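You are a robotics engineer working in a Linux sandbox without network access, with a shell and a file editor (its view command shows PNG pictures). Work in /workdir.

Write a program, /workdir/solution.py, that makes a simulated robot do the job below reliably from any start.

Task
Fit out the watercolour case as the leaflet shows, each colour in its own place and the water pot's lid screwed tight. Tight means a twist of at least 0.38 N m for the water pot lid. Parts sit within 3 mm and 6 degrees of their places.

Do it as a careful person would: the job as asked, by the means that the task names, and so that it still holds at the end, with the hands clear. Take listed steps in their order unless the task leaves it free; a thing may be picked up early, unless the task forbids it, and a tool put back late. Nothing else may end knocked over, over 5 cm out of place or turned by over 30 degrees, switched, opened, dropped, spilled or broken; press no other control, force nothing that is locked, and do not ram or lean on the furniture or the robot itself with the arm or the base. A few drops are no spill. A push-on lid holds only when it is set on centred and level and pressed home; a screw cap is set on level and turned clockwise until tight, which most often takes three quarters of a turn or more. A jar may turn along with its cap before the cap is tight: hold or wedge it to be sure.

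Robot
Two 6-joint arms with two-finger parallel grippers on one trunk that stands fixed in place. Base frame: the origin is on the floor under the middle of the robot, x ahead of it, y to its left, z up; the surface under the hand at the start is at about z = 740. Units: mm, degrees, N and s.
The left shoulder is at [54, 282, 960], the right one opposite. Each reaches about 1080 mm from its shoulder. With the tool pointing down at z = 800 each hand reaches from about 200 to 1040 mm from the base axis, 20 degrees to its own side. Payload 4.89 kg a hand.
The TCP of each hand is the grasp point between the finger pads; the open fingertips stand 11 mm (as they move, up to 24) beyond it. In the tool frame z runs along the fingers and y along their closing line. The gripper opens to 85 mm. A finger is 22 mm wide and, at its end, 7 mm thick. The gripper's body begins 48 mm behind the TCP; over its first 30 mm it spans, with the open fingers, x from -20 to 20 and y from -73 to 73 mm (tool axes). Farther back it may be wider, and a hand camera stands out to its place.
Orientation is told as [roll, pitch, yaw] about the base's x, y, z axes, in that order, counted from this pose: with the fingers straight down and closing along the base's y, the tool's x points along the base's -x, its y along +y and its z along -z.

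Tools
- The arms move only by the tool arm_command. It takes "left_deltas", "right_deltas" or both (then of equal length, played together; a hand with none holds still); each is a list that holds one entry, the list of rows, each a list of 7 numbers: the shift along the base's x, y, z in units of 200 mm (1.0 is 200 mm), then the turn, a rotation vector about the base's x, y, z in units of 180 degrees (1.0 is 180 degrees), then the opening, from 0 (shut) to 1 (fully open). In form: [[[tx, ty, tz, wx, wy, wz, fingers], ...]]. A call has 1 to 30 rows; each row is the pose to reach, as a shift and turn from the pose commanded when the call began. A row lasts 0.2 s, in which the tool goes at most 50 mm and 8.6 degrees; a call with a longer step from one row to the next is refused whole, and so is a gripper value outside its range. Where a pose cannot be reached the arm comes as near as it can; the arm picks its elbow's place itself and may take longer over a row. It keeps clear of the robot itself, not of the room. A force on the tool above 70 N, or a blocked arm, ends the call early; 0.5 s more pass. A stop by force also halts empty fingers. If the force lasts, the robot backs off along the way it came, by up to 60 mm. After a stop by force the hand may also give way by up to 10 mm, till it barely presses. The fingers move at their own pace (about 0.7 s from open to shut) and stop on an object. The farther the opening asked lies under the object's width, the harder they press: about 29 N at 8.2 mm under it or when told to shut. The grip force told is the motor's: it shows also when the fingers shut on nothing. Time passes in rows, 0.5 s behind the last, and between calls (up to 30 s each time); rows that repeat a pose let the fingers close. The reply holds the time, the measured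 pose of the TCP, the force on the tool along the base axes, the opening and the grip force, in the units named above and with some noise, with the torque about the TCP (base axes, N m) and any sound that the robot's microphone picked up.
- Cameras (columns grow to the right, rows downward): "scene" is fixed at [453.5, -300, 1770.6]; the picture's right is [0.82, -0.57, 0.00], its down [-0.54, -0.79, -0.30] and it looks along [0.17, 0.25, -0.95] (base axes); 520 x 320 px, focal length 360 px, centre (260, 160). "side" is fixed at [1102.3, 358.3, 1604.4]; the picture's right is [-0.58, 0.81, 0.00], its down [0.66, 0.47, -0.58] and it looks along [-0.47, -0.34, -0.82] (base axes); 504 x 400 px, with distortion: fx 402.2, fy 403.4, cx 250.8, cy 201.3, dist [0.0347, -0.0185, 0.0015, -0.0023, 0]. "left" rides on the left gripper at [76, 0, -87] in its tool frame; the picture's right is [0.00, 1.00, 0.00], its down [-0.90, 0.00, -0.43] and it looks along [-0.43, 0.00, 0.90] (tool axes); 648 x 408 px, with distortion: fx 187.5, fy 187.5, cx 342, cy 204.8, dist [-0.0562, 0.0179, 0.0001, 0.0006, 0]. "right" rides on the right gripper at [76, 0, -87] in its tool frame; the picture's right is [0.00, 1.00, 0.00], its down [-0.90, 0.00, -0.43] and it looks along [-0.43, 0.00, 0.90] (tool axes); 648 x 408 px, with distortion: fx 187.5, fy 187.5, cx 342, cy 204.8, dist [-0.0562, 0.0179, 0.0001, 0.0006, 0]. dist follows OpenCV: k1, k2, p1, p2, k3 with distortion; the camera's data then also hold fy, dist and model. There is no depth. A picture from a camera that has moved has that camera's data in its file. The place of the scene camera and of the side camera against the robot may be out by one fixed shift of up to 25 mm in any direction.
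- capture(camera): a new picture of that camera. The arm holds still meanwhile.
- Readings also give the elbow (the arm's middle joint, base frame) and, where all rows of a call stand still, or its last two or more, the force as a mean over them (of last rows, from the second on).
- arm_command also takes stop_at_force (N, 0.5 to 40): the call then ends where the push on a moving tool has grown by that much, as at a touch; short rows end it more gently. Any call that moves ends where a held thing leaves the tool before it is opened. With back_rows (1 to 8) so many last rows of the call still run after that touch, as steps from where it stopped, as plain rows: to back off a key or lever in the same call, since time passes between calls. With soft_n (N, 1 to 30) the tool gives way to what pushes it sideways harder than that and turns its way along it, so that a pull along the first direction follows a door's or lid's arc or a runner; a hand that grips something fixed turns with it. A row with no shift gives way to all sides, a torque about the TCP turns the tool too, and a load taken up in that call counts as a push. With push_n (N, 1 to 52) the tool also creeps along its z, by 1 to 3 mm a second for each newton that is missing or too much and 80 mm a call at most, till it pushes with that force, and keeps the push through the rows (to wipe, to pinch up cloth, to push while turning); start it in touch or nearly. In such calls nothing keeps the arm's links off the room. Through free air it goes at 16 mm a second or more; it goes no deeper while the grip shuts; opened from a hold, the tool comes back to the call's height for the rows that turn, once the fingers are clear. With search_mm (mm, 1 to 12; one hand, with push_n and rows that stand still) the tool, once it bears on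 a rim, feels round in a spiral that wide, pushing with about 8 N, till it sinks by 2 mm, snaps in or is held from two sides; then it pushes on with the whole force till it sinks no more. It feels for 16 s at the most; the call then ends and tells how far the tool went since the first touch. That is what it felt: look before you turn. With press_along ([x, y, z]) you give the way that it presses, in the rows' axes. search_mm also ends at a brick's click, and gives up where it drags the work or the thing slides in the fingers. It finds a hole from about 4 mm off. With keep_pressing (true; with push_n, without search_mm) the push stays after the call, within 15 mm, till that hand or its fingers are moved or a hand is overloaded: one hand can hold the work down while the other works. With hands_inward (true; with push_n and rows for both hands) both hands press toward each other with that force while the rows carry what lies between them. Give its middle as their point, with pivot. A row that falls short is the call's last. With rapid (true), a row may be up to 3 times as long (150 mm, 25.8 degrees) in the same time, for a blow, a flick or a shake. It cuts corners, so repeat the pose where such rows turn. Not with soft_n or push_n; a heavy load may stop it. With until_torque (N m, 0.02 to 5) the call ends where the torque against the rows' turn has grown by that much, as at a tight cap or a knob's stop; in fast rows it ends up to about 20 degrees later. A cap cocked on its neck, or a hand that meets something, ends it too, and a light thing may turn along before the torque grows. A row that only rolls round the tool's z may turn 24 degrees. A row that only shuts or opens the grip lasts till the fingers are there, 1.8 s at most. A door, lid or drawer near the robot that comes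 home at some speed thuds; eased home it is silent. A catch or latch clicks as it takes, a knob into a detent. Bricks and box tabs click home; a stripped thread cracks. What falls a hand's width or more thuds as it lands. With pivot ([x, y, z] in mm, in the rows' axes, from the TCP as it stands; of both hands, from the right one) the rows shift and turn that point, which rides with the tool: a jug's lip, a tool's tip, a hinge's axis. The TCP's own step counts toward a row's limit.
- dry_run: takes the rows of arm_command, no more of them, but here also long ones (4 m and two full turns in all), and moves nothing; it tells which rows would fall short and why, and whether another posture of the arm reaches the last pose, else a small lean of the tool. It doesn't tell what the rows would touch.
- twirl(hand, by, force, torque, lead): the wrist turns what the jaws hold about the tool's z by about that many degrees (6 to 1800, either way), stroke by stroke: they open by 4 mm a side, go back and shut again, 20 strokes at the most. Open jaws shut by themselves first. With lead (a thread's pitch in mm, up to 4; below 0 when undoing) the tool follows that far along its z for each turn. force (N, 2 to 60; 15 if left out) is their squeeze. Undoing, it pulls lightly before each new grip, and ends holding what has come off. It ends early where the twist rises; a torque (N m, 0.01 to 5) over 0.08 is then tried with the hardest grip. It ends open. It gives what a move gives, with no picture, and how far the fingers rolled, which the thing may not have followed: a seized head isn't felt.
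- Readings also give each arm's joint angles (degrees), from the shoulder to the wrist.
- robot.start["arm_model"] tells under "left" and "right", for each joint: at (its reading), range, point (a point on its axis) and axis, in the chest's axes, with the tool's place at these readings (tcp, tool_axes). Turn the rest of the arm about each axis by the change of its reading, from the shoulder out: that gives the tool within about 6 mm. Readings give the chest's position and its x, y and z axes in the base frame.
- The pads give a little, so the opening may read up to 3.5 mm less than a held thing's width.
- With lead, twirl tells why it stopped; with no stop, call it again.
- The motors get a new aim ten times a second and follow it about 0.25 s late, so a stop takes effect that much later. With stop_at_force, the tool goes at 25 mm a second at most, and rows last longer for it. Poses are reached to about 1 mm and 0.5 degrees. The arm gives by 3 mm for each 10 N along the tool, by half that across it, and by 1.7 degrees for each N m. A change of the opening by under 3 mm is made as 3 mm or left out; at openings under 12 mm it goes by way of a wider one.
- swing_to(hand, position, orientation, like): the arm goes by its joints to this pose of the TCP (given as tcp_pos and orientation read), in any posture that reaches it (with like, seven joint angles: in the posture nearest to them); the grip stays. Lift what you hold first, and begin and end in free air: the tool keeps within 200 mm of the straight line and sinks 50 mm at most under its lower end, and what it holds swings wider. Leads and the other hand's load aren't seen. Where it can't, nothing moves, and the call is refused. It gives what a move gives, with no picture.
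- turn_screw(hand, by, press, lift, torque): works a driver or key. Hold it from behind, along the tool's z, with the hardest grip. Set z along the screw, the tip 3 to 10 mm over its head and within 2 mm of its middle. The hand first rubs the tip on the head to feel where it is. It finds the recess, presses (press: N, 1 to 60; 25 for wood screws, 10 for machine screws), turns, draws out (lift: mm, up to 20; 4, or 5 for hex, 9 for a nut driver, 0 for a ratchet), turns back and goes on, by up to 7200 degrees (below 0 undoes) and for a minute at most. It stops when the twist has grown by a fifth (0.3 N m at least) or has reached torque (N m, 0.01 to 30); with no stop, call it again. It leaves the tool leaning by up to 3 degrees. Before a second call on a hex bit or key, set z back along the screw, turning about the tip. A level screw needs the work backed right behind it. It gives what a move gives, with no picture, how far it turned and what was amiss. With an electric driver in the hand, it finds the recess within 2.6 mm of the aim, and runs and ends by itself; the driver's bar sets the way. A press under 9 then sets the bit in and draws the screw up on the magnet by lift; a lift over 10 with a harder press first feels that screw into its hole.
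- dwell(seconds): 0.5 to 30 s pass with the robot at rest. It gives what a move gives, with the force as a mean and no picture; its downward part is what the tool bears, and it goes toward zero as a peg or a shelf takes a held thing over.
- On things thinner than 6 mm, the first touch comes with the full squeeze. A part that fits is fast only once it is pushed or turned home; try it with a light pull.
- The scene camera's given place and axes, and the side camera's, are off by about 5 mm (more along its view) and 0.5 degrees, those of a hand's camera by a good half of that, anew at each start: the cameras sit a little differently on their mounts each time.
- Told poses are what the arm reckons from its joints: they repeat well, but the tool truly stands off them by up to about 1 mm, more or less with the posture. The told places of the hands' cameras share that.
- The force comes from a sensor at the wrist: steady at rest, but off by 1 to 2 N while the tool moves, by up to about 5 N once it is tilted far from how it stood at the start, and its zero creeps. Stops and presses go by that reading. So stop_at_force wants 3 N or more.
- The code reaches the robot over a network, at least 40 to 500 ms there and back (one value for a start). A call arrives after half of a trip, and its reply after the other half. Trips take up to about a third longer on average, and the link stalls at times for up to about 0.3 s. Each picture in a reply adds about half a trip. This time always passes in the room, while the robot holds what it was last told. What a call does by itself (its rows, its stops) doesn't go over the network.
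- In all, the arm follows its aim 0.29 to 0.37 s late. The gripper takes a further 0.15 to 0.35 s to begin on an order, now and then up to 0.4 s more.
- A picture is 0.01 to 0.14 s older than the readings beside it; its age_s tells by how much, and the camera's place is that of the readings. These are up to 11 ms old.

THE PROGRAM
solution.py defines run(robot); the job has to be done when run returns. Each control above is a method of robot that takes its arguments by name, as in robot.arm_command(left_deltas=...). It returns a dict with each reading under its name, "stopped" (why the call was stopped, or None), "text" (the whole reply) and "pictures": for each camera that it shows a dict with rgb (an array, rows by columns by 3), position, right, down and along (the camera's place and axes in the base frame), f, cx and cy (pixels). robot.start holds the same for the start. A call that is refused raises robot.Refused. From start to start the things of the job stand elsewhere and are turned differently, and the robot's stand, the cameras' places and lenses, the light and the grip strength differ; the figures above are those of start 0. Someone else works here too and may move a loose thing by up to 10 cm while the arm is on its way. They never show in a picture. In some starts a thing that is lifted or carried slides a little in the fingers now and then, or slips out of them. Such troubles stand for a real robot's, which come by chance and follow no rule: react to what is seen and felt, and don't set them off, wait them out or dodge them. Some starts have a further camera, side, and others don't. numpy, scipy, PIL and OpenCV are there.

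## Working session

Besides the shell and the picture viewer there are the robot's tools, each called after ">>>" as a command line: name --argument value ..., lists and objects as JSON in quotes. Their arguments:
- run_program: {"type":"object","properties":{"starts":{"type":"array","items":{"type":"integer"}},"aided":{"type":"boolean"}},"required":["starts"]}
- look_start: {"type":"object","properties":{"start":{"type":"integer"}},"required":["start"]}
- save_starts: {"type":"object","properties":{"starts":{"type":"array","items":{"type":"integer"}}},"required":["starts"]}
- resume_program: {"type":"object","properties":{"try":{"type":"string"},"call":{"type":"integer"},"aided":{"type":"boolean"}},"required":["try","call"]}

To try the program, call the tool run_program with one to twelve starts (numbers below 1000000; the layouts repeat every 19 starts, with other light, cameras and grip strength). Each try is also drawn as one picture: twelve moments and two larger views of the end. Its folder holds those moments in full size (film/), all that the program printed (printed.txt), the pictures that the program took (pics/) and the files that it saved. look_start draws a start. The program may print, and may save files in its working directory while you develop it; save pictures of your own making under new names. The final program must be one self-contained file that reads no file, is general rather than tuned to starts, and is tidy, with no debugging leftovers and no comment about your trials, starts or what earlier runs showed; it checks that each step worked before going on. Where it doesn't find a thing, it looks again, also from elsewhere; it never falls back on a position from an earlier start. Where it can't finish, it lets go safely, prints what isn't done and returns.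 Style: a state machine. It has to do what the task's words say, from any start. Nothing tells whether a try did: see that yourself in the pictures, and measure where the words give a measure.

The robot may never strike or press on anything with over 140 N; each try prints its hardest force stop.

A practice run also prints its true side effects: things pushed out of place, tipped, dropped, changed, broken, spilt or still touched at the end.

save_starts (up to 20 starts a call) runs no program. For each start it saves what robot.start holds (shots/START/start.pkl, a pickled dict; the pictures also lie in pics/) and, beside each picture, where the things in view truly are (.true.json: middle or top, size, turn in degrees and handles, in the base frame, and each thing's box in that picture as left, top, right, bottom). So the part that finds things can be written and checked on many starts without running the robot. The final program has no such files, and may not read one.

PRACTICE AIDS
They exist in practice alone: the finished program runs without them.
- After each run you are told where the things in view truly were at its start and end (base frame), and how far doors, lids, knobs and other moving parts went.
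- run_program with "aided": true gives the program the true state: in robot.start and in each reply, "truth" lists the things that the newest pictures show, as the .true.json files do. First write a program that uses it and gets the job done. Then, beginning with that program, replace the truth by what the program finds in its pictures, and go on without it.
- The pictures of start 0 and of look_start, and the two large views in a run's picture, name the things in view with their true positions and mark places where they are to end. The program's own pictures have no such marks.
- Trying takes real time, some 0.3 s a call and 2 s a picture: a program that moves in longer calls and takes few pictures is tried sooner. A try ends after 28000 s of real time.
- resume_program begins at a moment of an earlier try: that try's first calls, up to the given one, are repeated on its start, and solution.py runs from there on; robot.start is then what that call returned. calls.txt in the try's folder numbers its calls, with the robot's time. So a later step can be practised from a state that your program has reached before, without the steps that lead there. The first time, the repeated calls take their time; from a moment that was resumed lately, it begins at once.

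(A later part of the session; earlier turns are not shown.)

View /workdir/v/a.png

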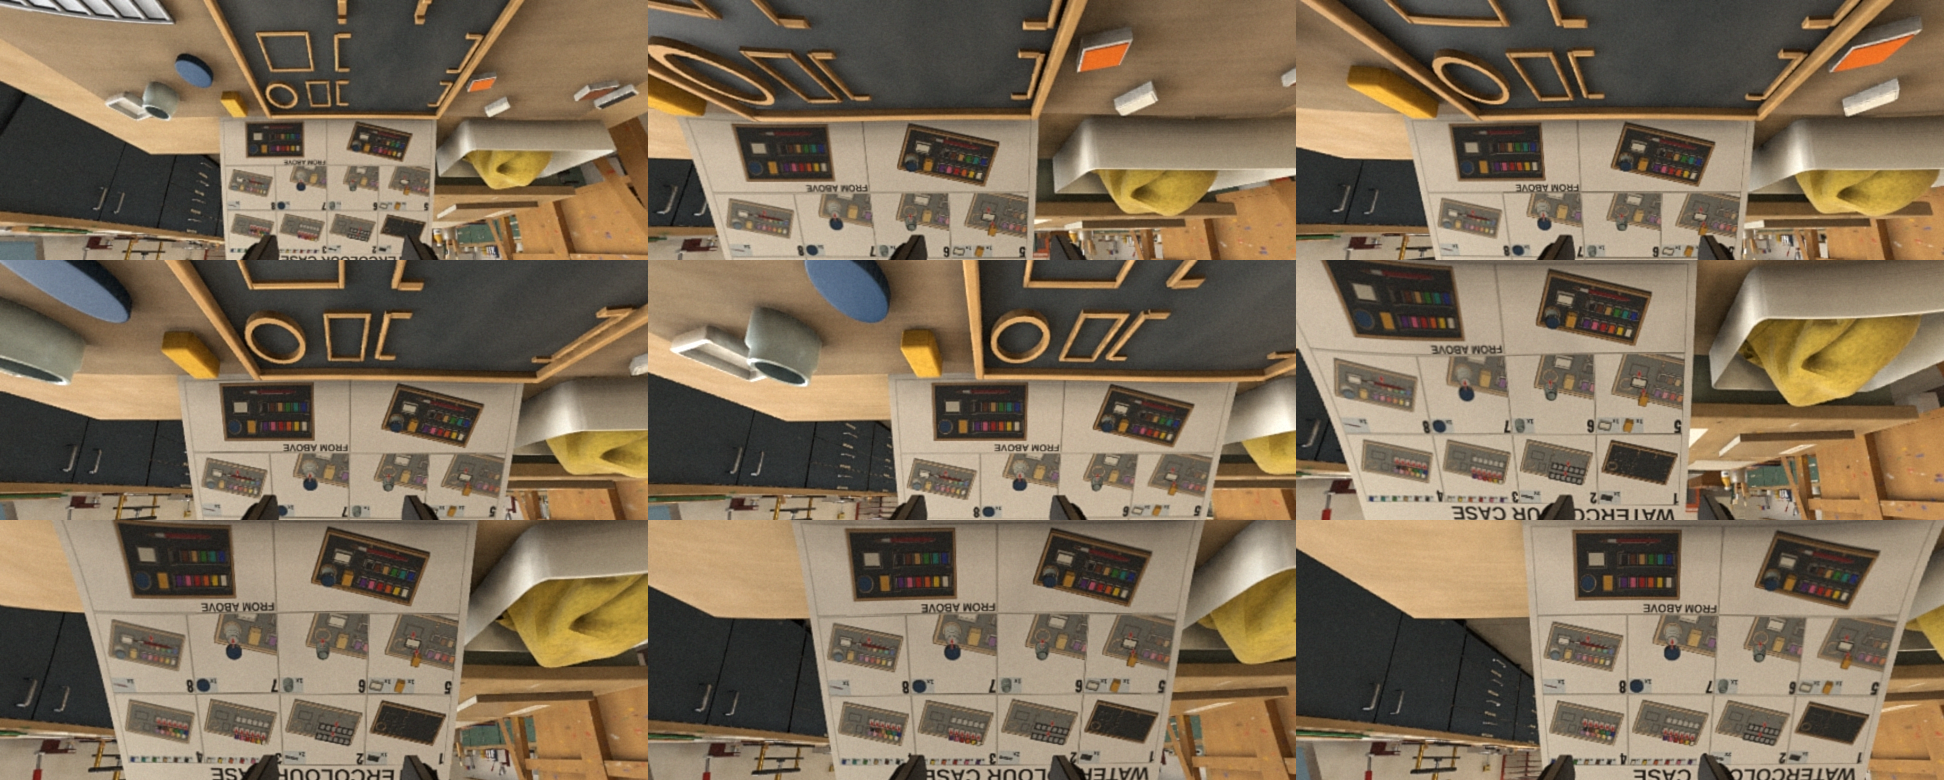

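View /workdir/runs/002_start0/film.png

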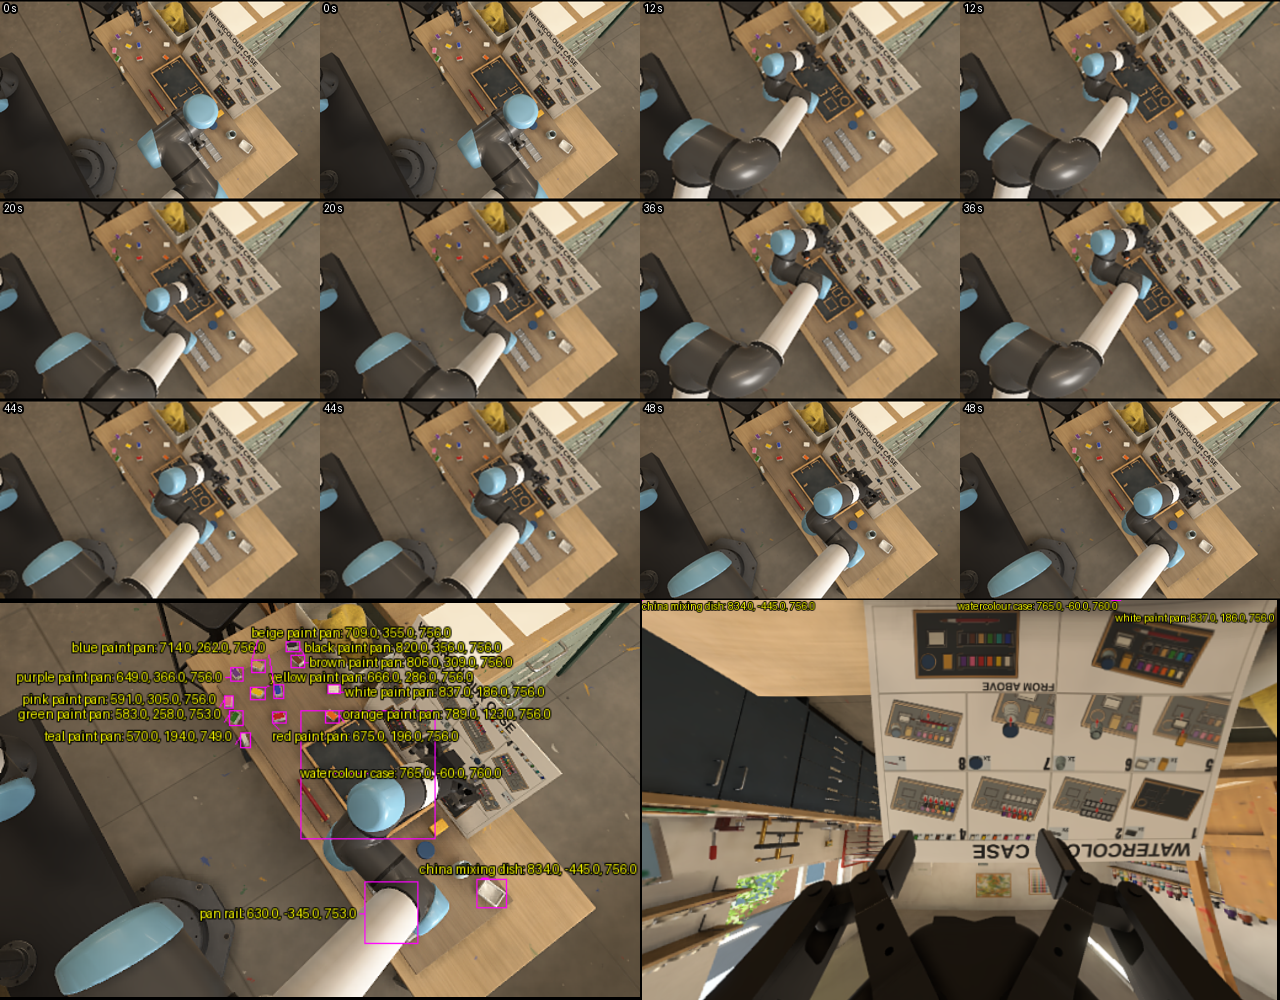

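```bash
cd /workdir; cat > cam.py <<'E'
import numpy as np, cv2, json
def project(p,X):
    X=np.asarray(X,float); d=X-np.asarray(p['position'])
    z=d@np.asarray(p['along']); x=d@np.asarray(p['right'])/z; y=d@np.asarray(p['down'])/z
    if 'dist' in p:
        k1,k2,p1,p2,k3=p['dist']; r2=x*x+y*y; g=1+k1*r2+k2*r2*r2+k3*r2**3
        x,y=x*g+2*p1*x*y+p2*(r2+2*x*x), y*g+p1*(r2+2*y*y)+2*p2*x*y
    u=p['f']*x+p['cx']; v=p.get('fy',p['f'])*y+p['cy']
    u=np.where(z>1,u,-1e4)
    return np.stack([u,v],-1)
def rays(p,uv):
    uv=np.asarray(uv,float).reshape(-1,1,2)
    K=np.array([[p['f'],0,p['cx']],[0,p.get('fy',p['f']),p['cy']],[0,0,1]])
    n=cv2.undistortPointsIter(uv,K,np.array(p.get('dist',np.zeros(5)),float),None,None,(3,40,1e-9)).reshape(-1,2)
    d=n[:,:1]*np.asarray(p['right'])+n[:,1:]*np.asarray(p['down'])+np.asarray(p['along'])
    return d/np.linalg.norm(d,axis=1,keepdims=True)
def onplane(p,uv,z):
    d=rays(p,uv); o=np.asarray(p['position']); return o+d*((z-o[2])/d[:,2:3])
def tri(ps,uvs):
    A=np.zeros((3,3));b=np.zeros(3)
    for p,uv in zip(ps,uvs):
        d=rays(p,uv)[0]; M=np.eye(3)-np.outer(d,d); A+=M; b+=M@np.asarray(p['position'])
    return np.linalg.solve(A,b)
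def rect(p,o,eu,ev,W,H,s,interp=cv2.INTER_CUBIC):
    u,v=np.meshgrid(np.arange(int(W*s))/s,np.arange(int(H*s))/s)
    X=np.asarray(o,float)+u[...,None]*np.asarray(eu)+v[...,None]*np.asarray(ev)
    m=project(p,X).astype(np.float32)
    return cv2.remap(p['rgb'],m[...,0],m[...,1],interp), m
def top(p,x0,x1,y0,y1,z,s):
    "picture up = +x, right = -y"
    return rect(p,[x1,y1,z],[0,-1,0],[-1,0,0],y1-y0,x1-x0,s)[0]
def loadpic(base):
    p=json.load(open(base+'.json')); p['rgb']=cv2.imread(base+'.png')[...,::-1].copy()
    for k in('position','right','down','along'): p[k]=np.array(p[k])
    return p
def save(n,im): cv2.imwrite('/workdir/v/'+n+'.png',np.clip(im,0,255).astype(np.uint8)[...,::-1] if im.ndim==3 else np.clip(im,0,255).astype(np.uint8))
E
python3 - <<'E'
import pickle,cv2,numpy as np
from cam import *
P=[p['pictures']['right'] for p in pickle.load(open('runs/002_start0/P.pkl','rb'))]
sift=cv2.SIFT_create(contrastThreshold=0.01)
F=[]
for p in P:
    g=cv2.resize(cv2.cvtColor(p['rgb'][:240],cv2.COLOR_RGB2GRAY),None,fx=3,fy=3,interpolation=cv2.INTER_CUBIC)
    k,d=sift.detectAndCompute(g,None); F.append(((np.array([x.pt for x in k])+.5)/3-.5,d))
X=[]
for i,j in[(5,7),(6,8),(1,3),(2,4),(5,6),(7,8)]:
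    for a,b in cv2.BFMatcher().knnMatch(F[i][1],F[j][1],2):
        if a.distance<.6*b.distance:
            u=[F[i][0][a.queryIdx],F[j][0][a.trainIdx]]
            x=tri([P[i],P[j]],u)
            if np.linalg.norm(project(P[i],x)-u[0])<.7 and 850<x[0]<1100 and -280<x[1]<90 and x[2]>760: X.append(x)
X=np.array(X);print(len(X))
m=np.ones(len(X),bool)
for it in range(8):
    c=np.linalg.lstsq(np.c_[X[m,2]-750,X[m,1]+60,np.ones(m.sum())],X[m,0],rcond=None)[0]
    r=X[:,0]-np.c_[X[:,2]-750,X[:,1]+60,np.ones(len(X))]@c; m=abs(r)<2.5*r[m].std()
print(c,np.degrees(np.arctan(c[0])),r[m].std(),X[m].min(0),X[m].max(0))
a=np.arctan(c[0]); up=np.array([np.sin(a),0,np.cos(a)])
o=np.array([c[2],120,750])+up*450
save('a',rect(P[6],o,[0,-1,0],-up,450,470,3)[0])
E
```

```text
1068
[3.65048697e-01 2.74812771e-04 8.83457122e+02] 20.054544238806756 0.5955858950954837 [ 887.85167918 -276.52249153  763.75683024] [970.93049219  88.34856716 988.25299685]
```

View /workdir/v/a.png

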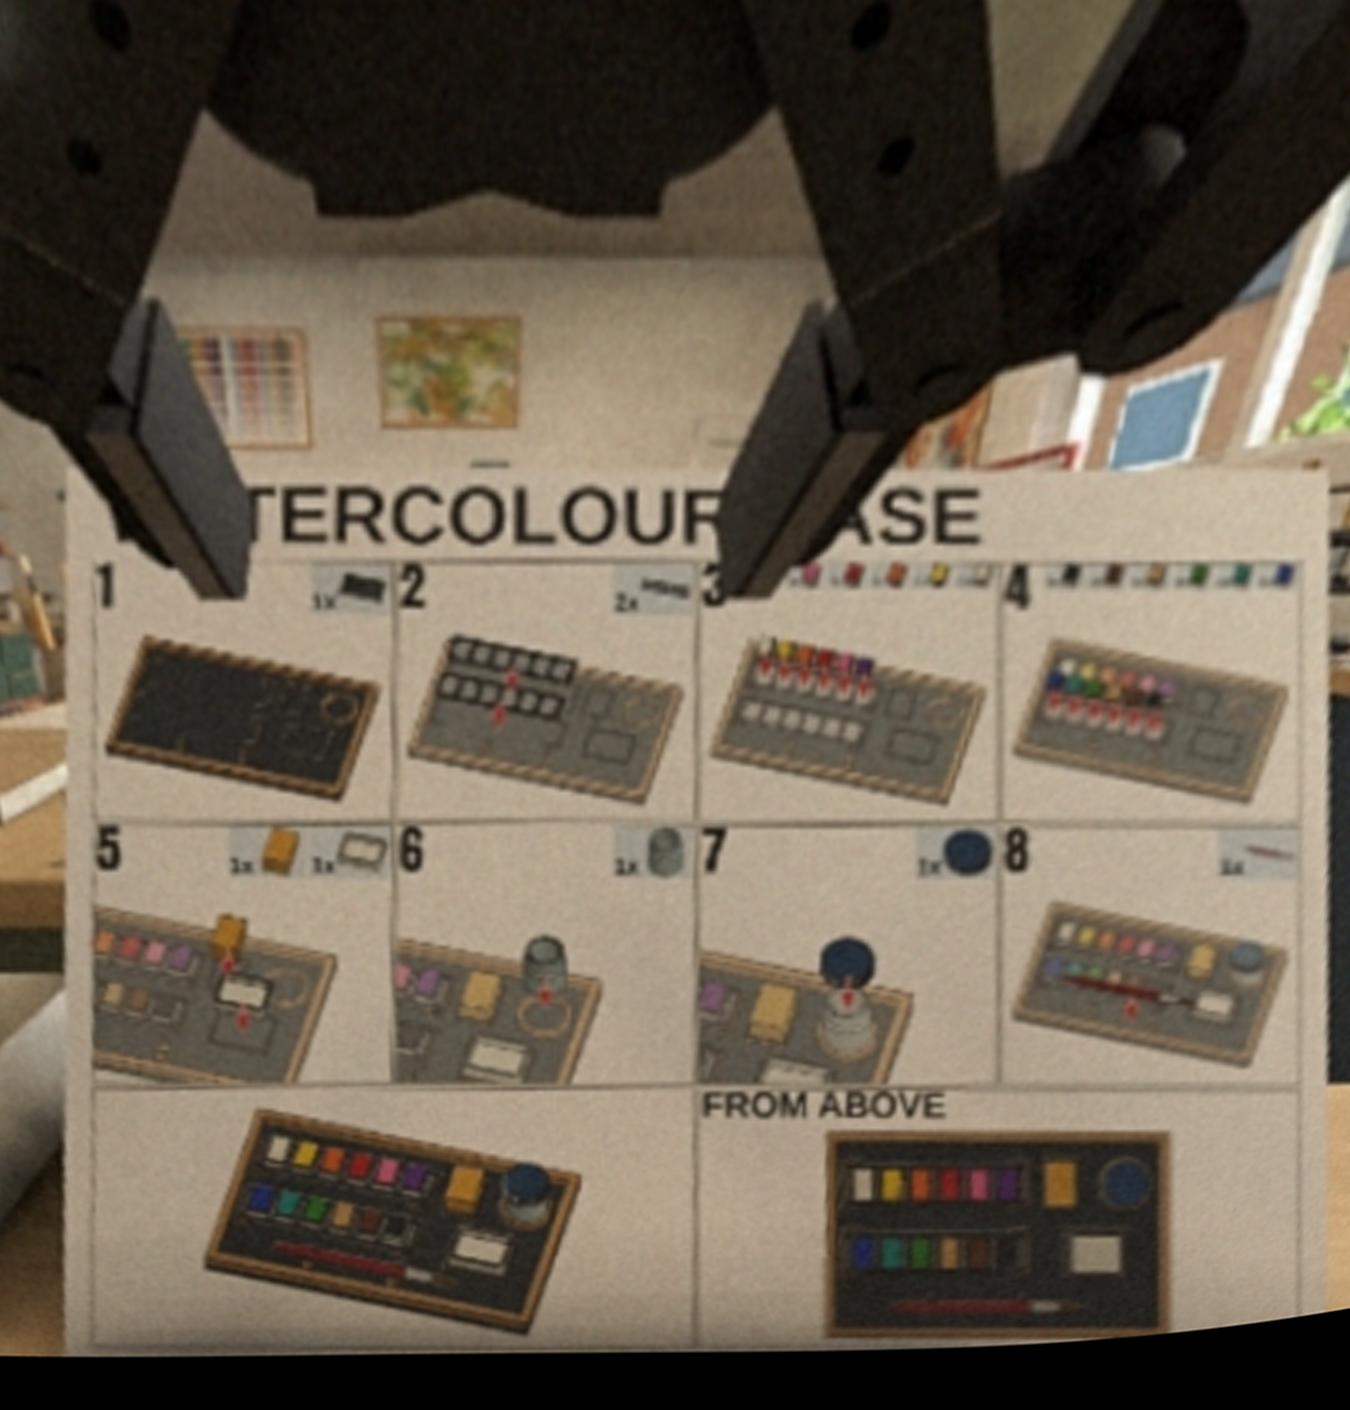

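```bash
cd /workdir; cat > tr.py <<'E'
import json,glob,pickle,numpy as np
def truth(n):
    T={}
    for f in glob.glob(f'/workdir/shots/{n}/pics/*.true.json'):
        for t in json.load(open(f))['things']: T[(t['name'],tuple(t['centre']))]=t
    return list(T.values())
def case(n): return np.array([t for t in truth(n) if t['name']=='watercolour case'][0]['centre'])
def ld(n): return pickle.load(open(f'/workdir/shots/{n}/start.pkl','rb'))
E
python3 - <<'E'
from cam import *; from tr import *
a=np.radians(20); up=np.array([np.sin(a),0,np.cos(a)])
rows=[]
for n in range(19):
    s=ld(n); c=case(n)
    o=np.array([c[0]+118.5,c[1]-80,750])+up*95
    rows.append(np.hstack([rect(s['pictures'][k],o,[0,-1,0],-up,150,100,1.6)[0] for k in['scene','side','left','right']]))
rows.append(rows[0]*0)
save('a',np.hstack([np.vstack(rows[:10]),np.vstack(rows[10:])]))
rows=[]
for n in range(19):
    s=ld(n); c=case(n)
    rows.append(np.hstack([top(s['pictures'][k],c[0]-250,c[0]+200,c[1]+a,c[1]+b,752,0.9) for k,a,b in[('left',0,560),('right',-520,0)]]))
rows.append(rows[0]*0)
for i in range(3): 
    r=rows[i*8:i*8+8]; h=len(r)//2
    save(f'b{i}',np.hstack([np.vstack(r[:h]),np.vstack(r[h:])]))
E
```

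```text
(no output)
```

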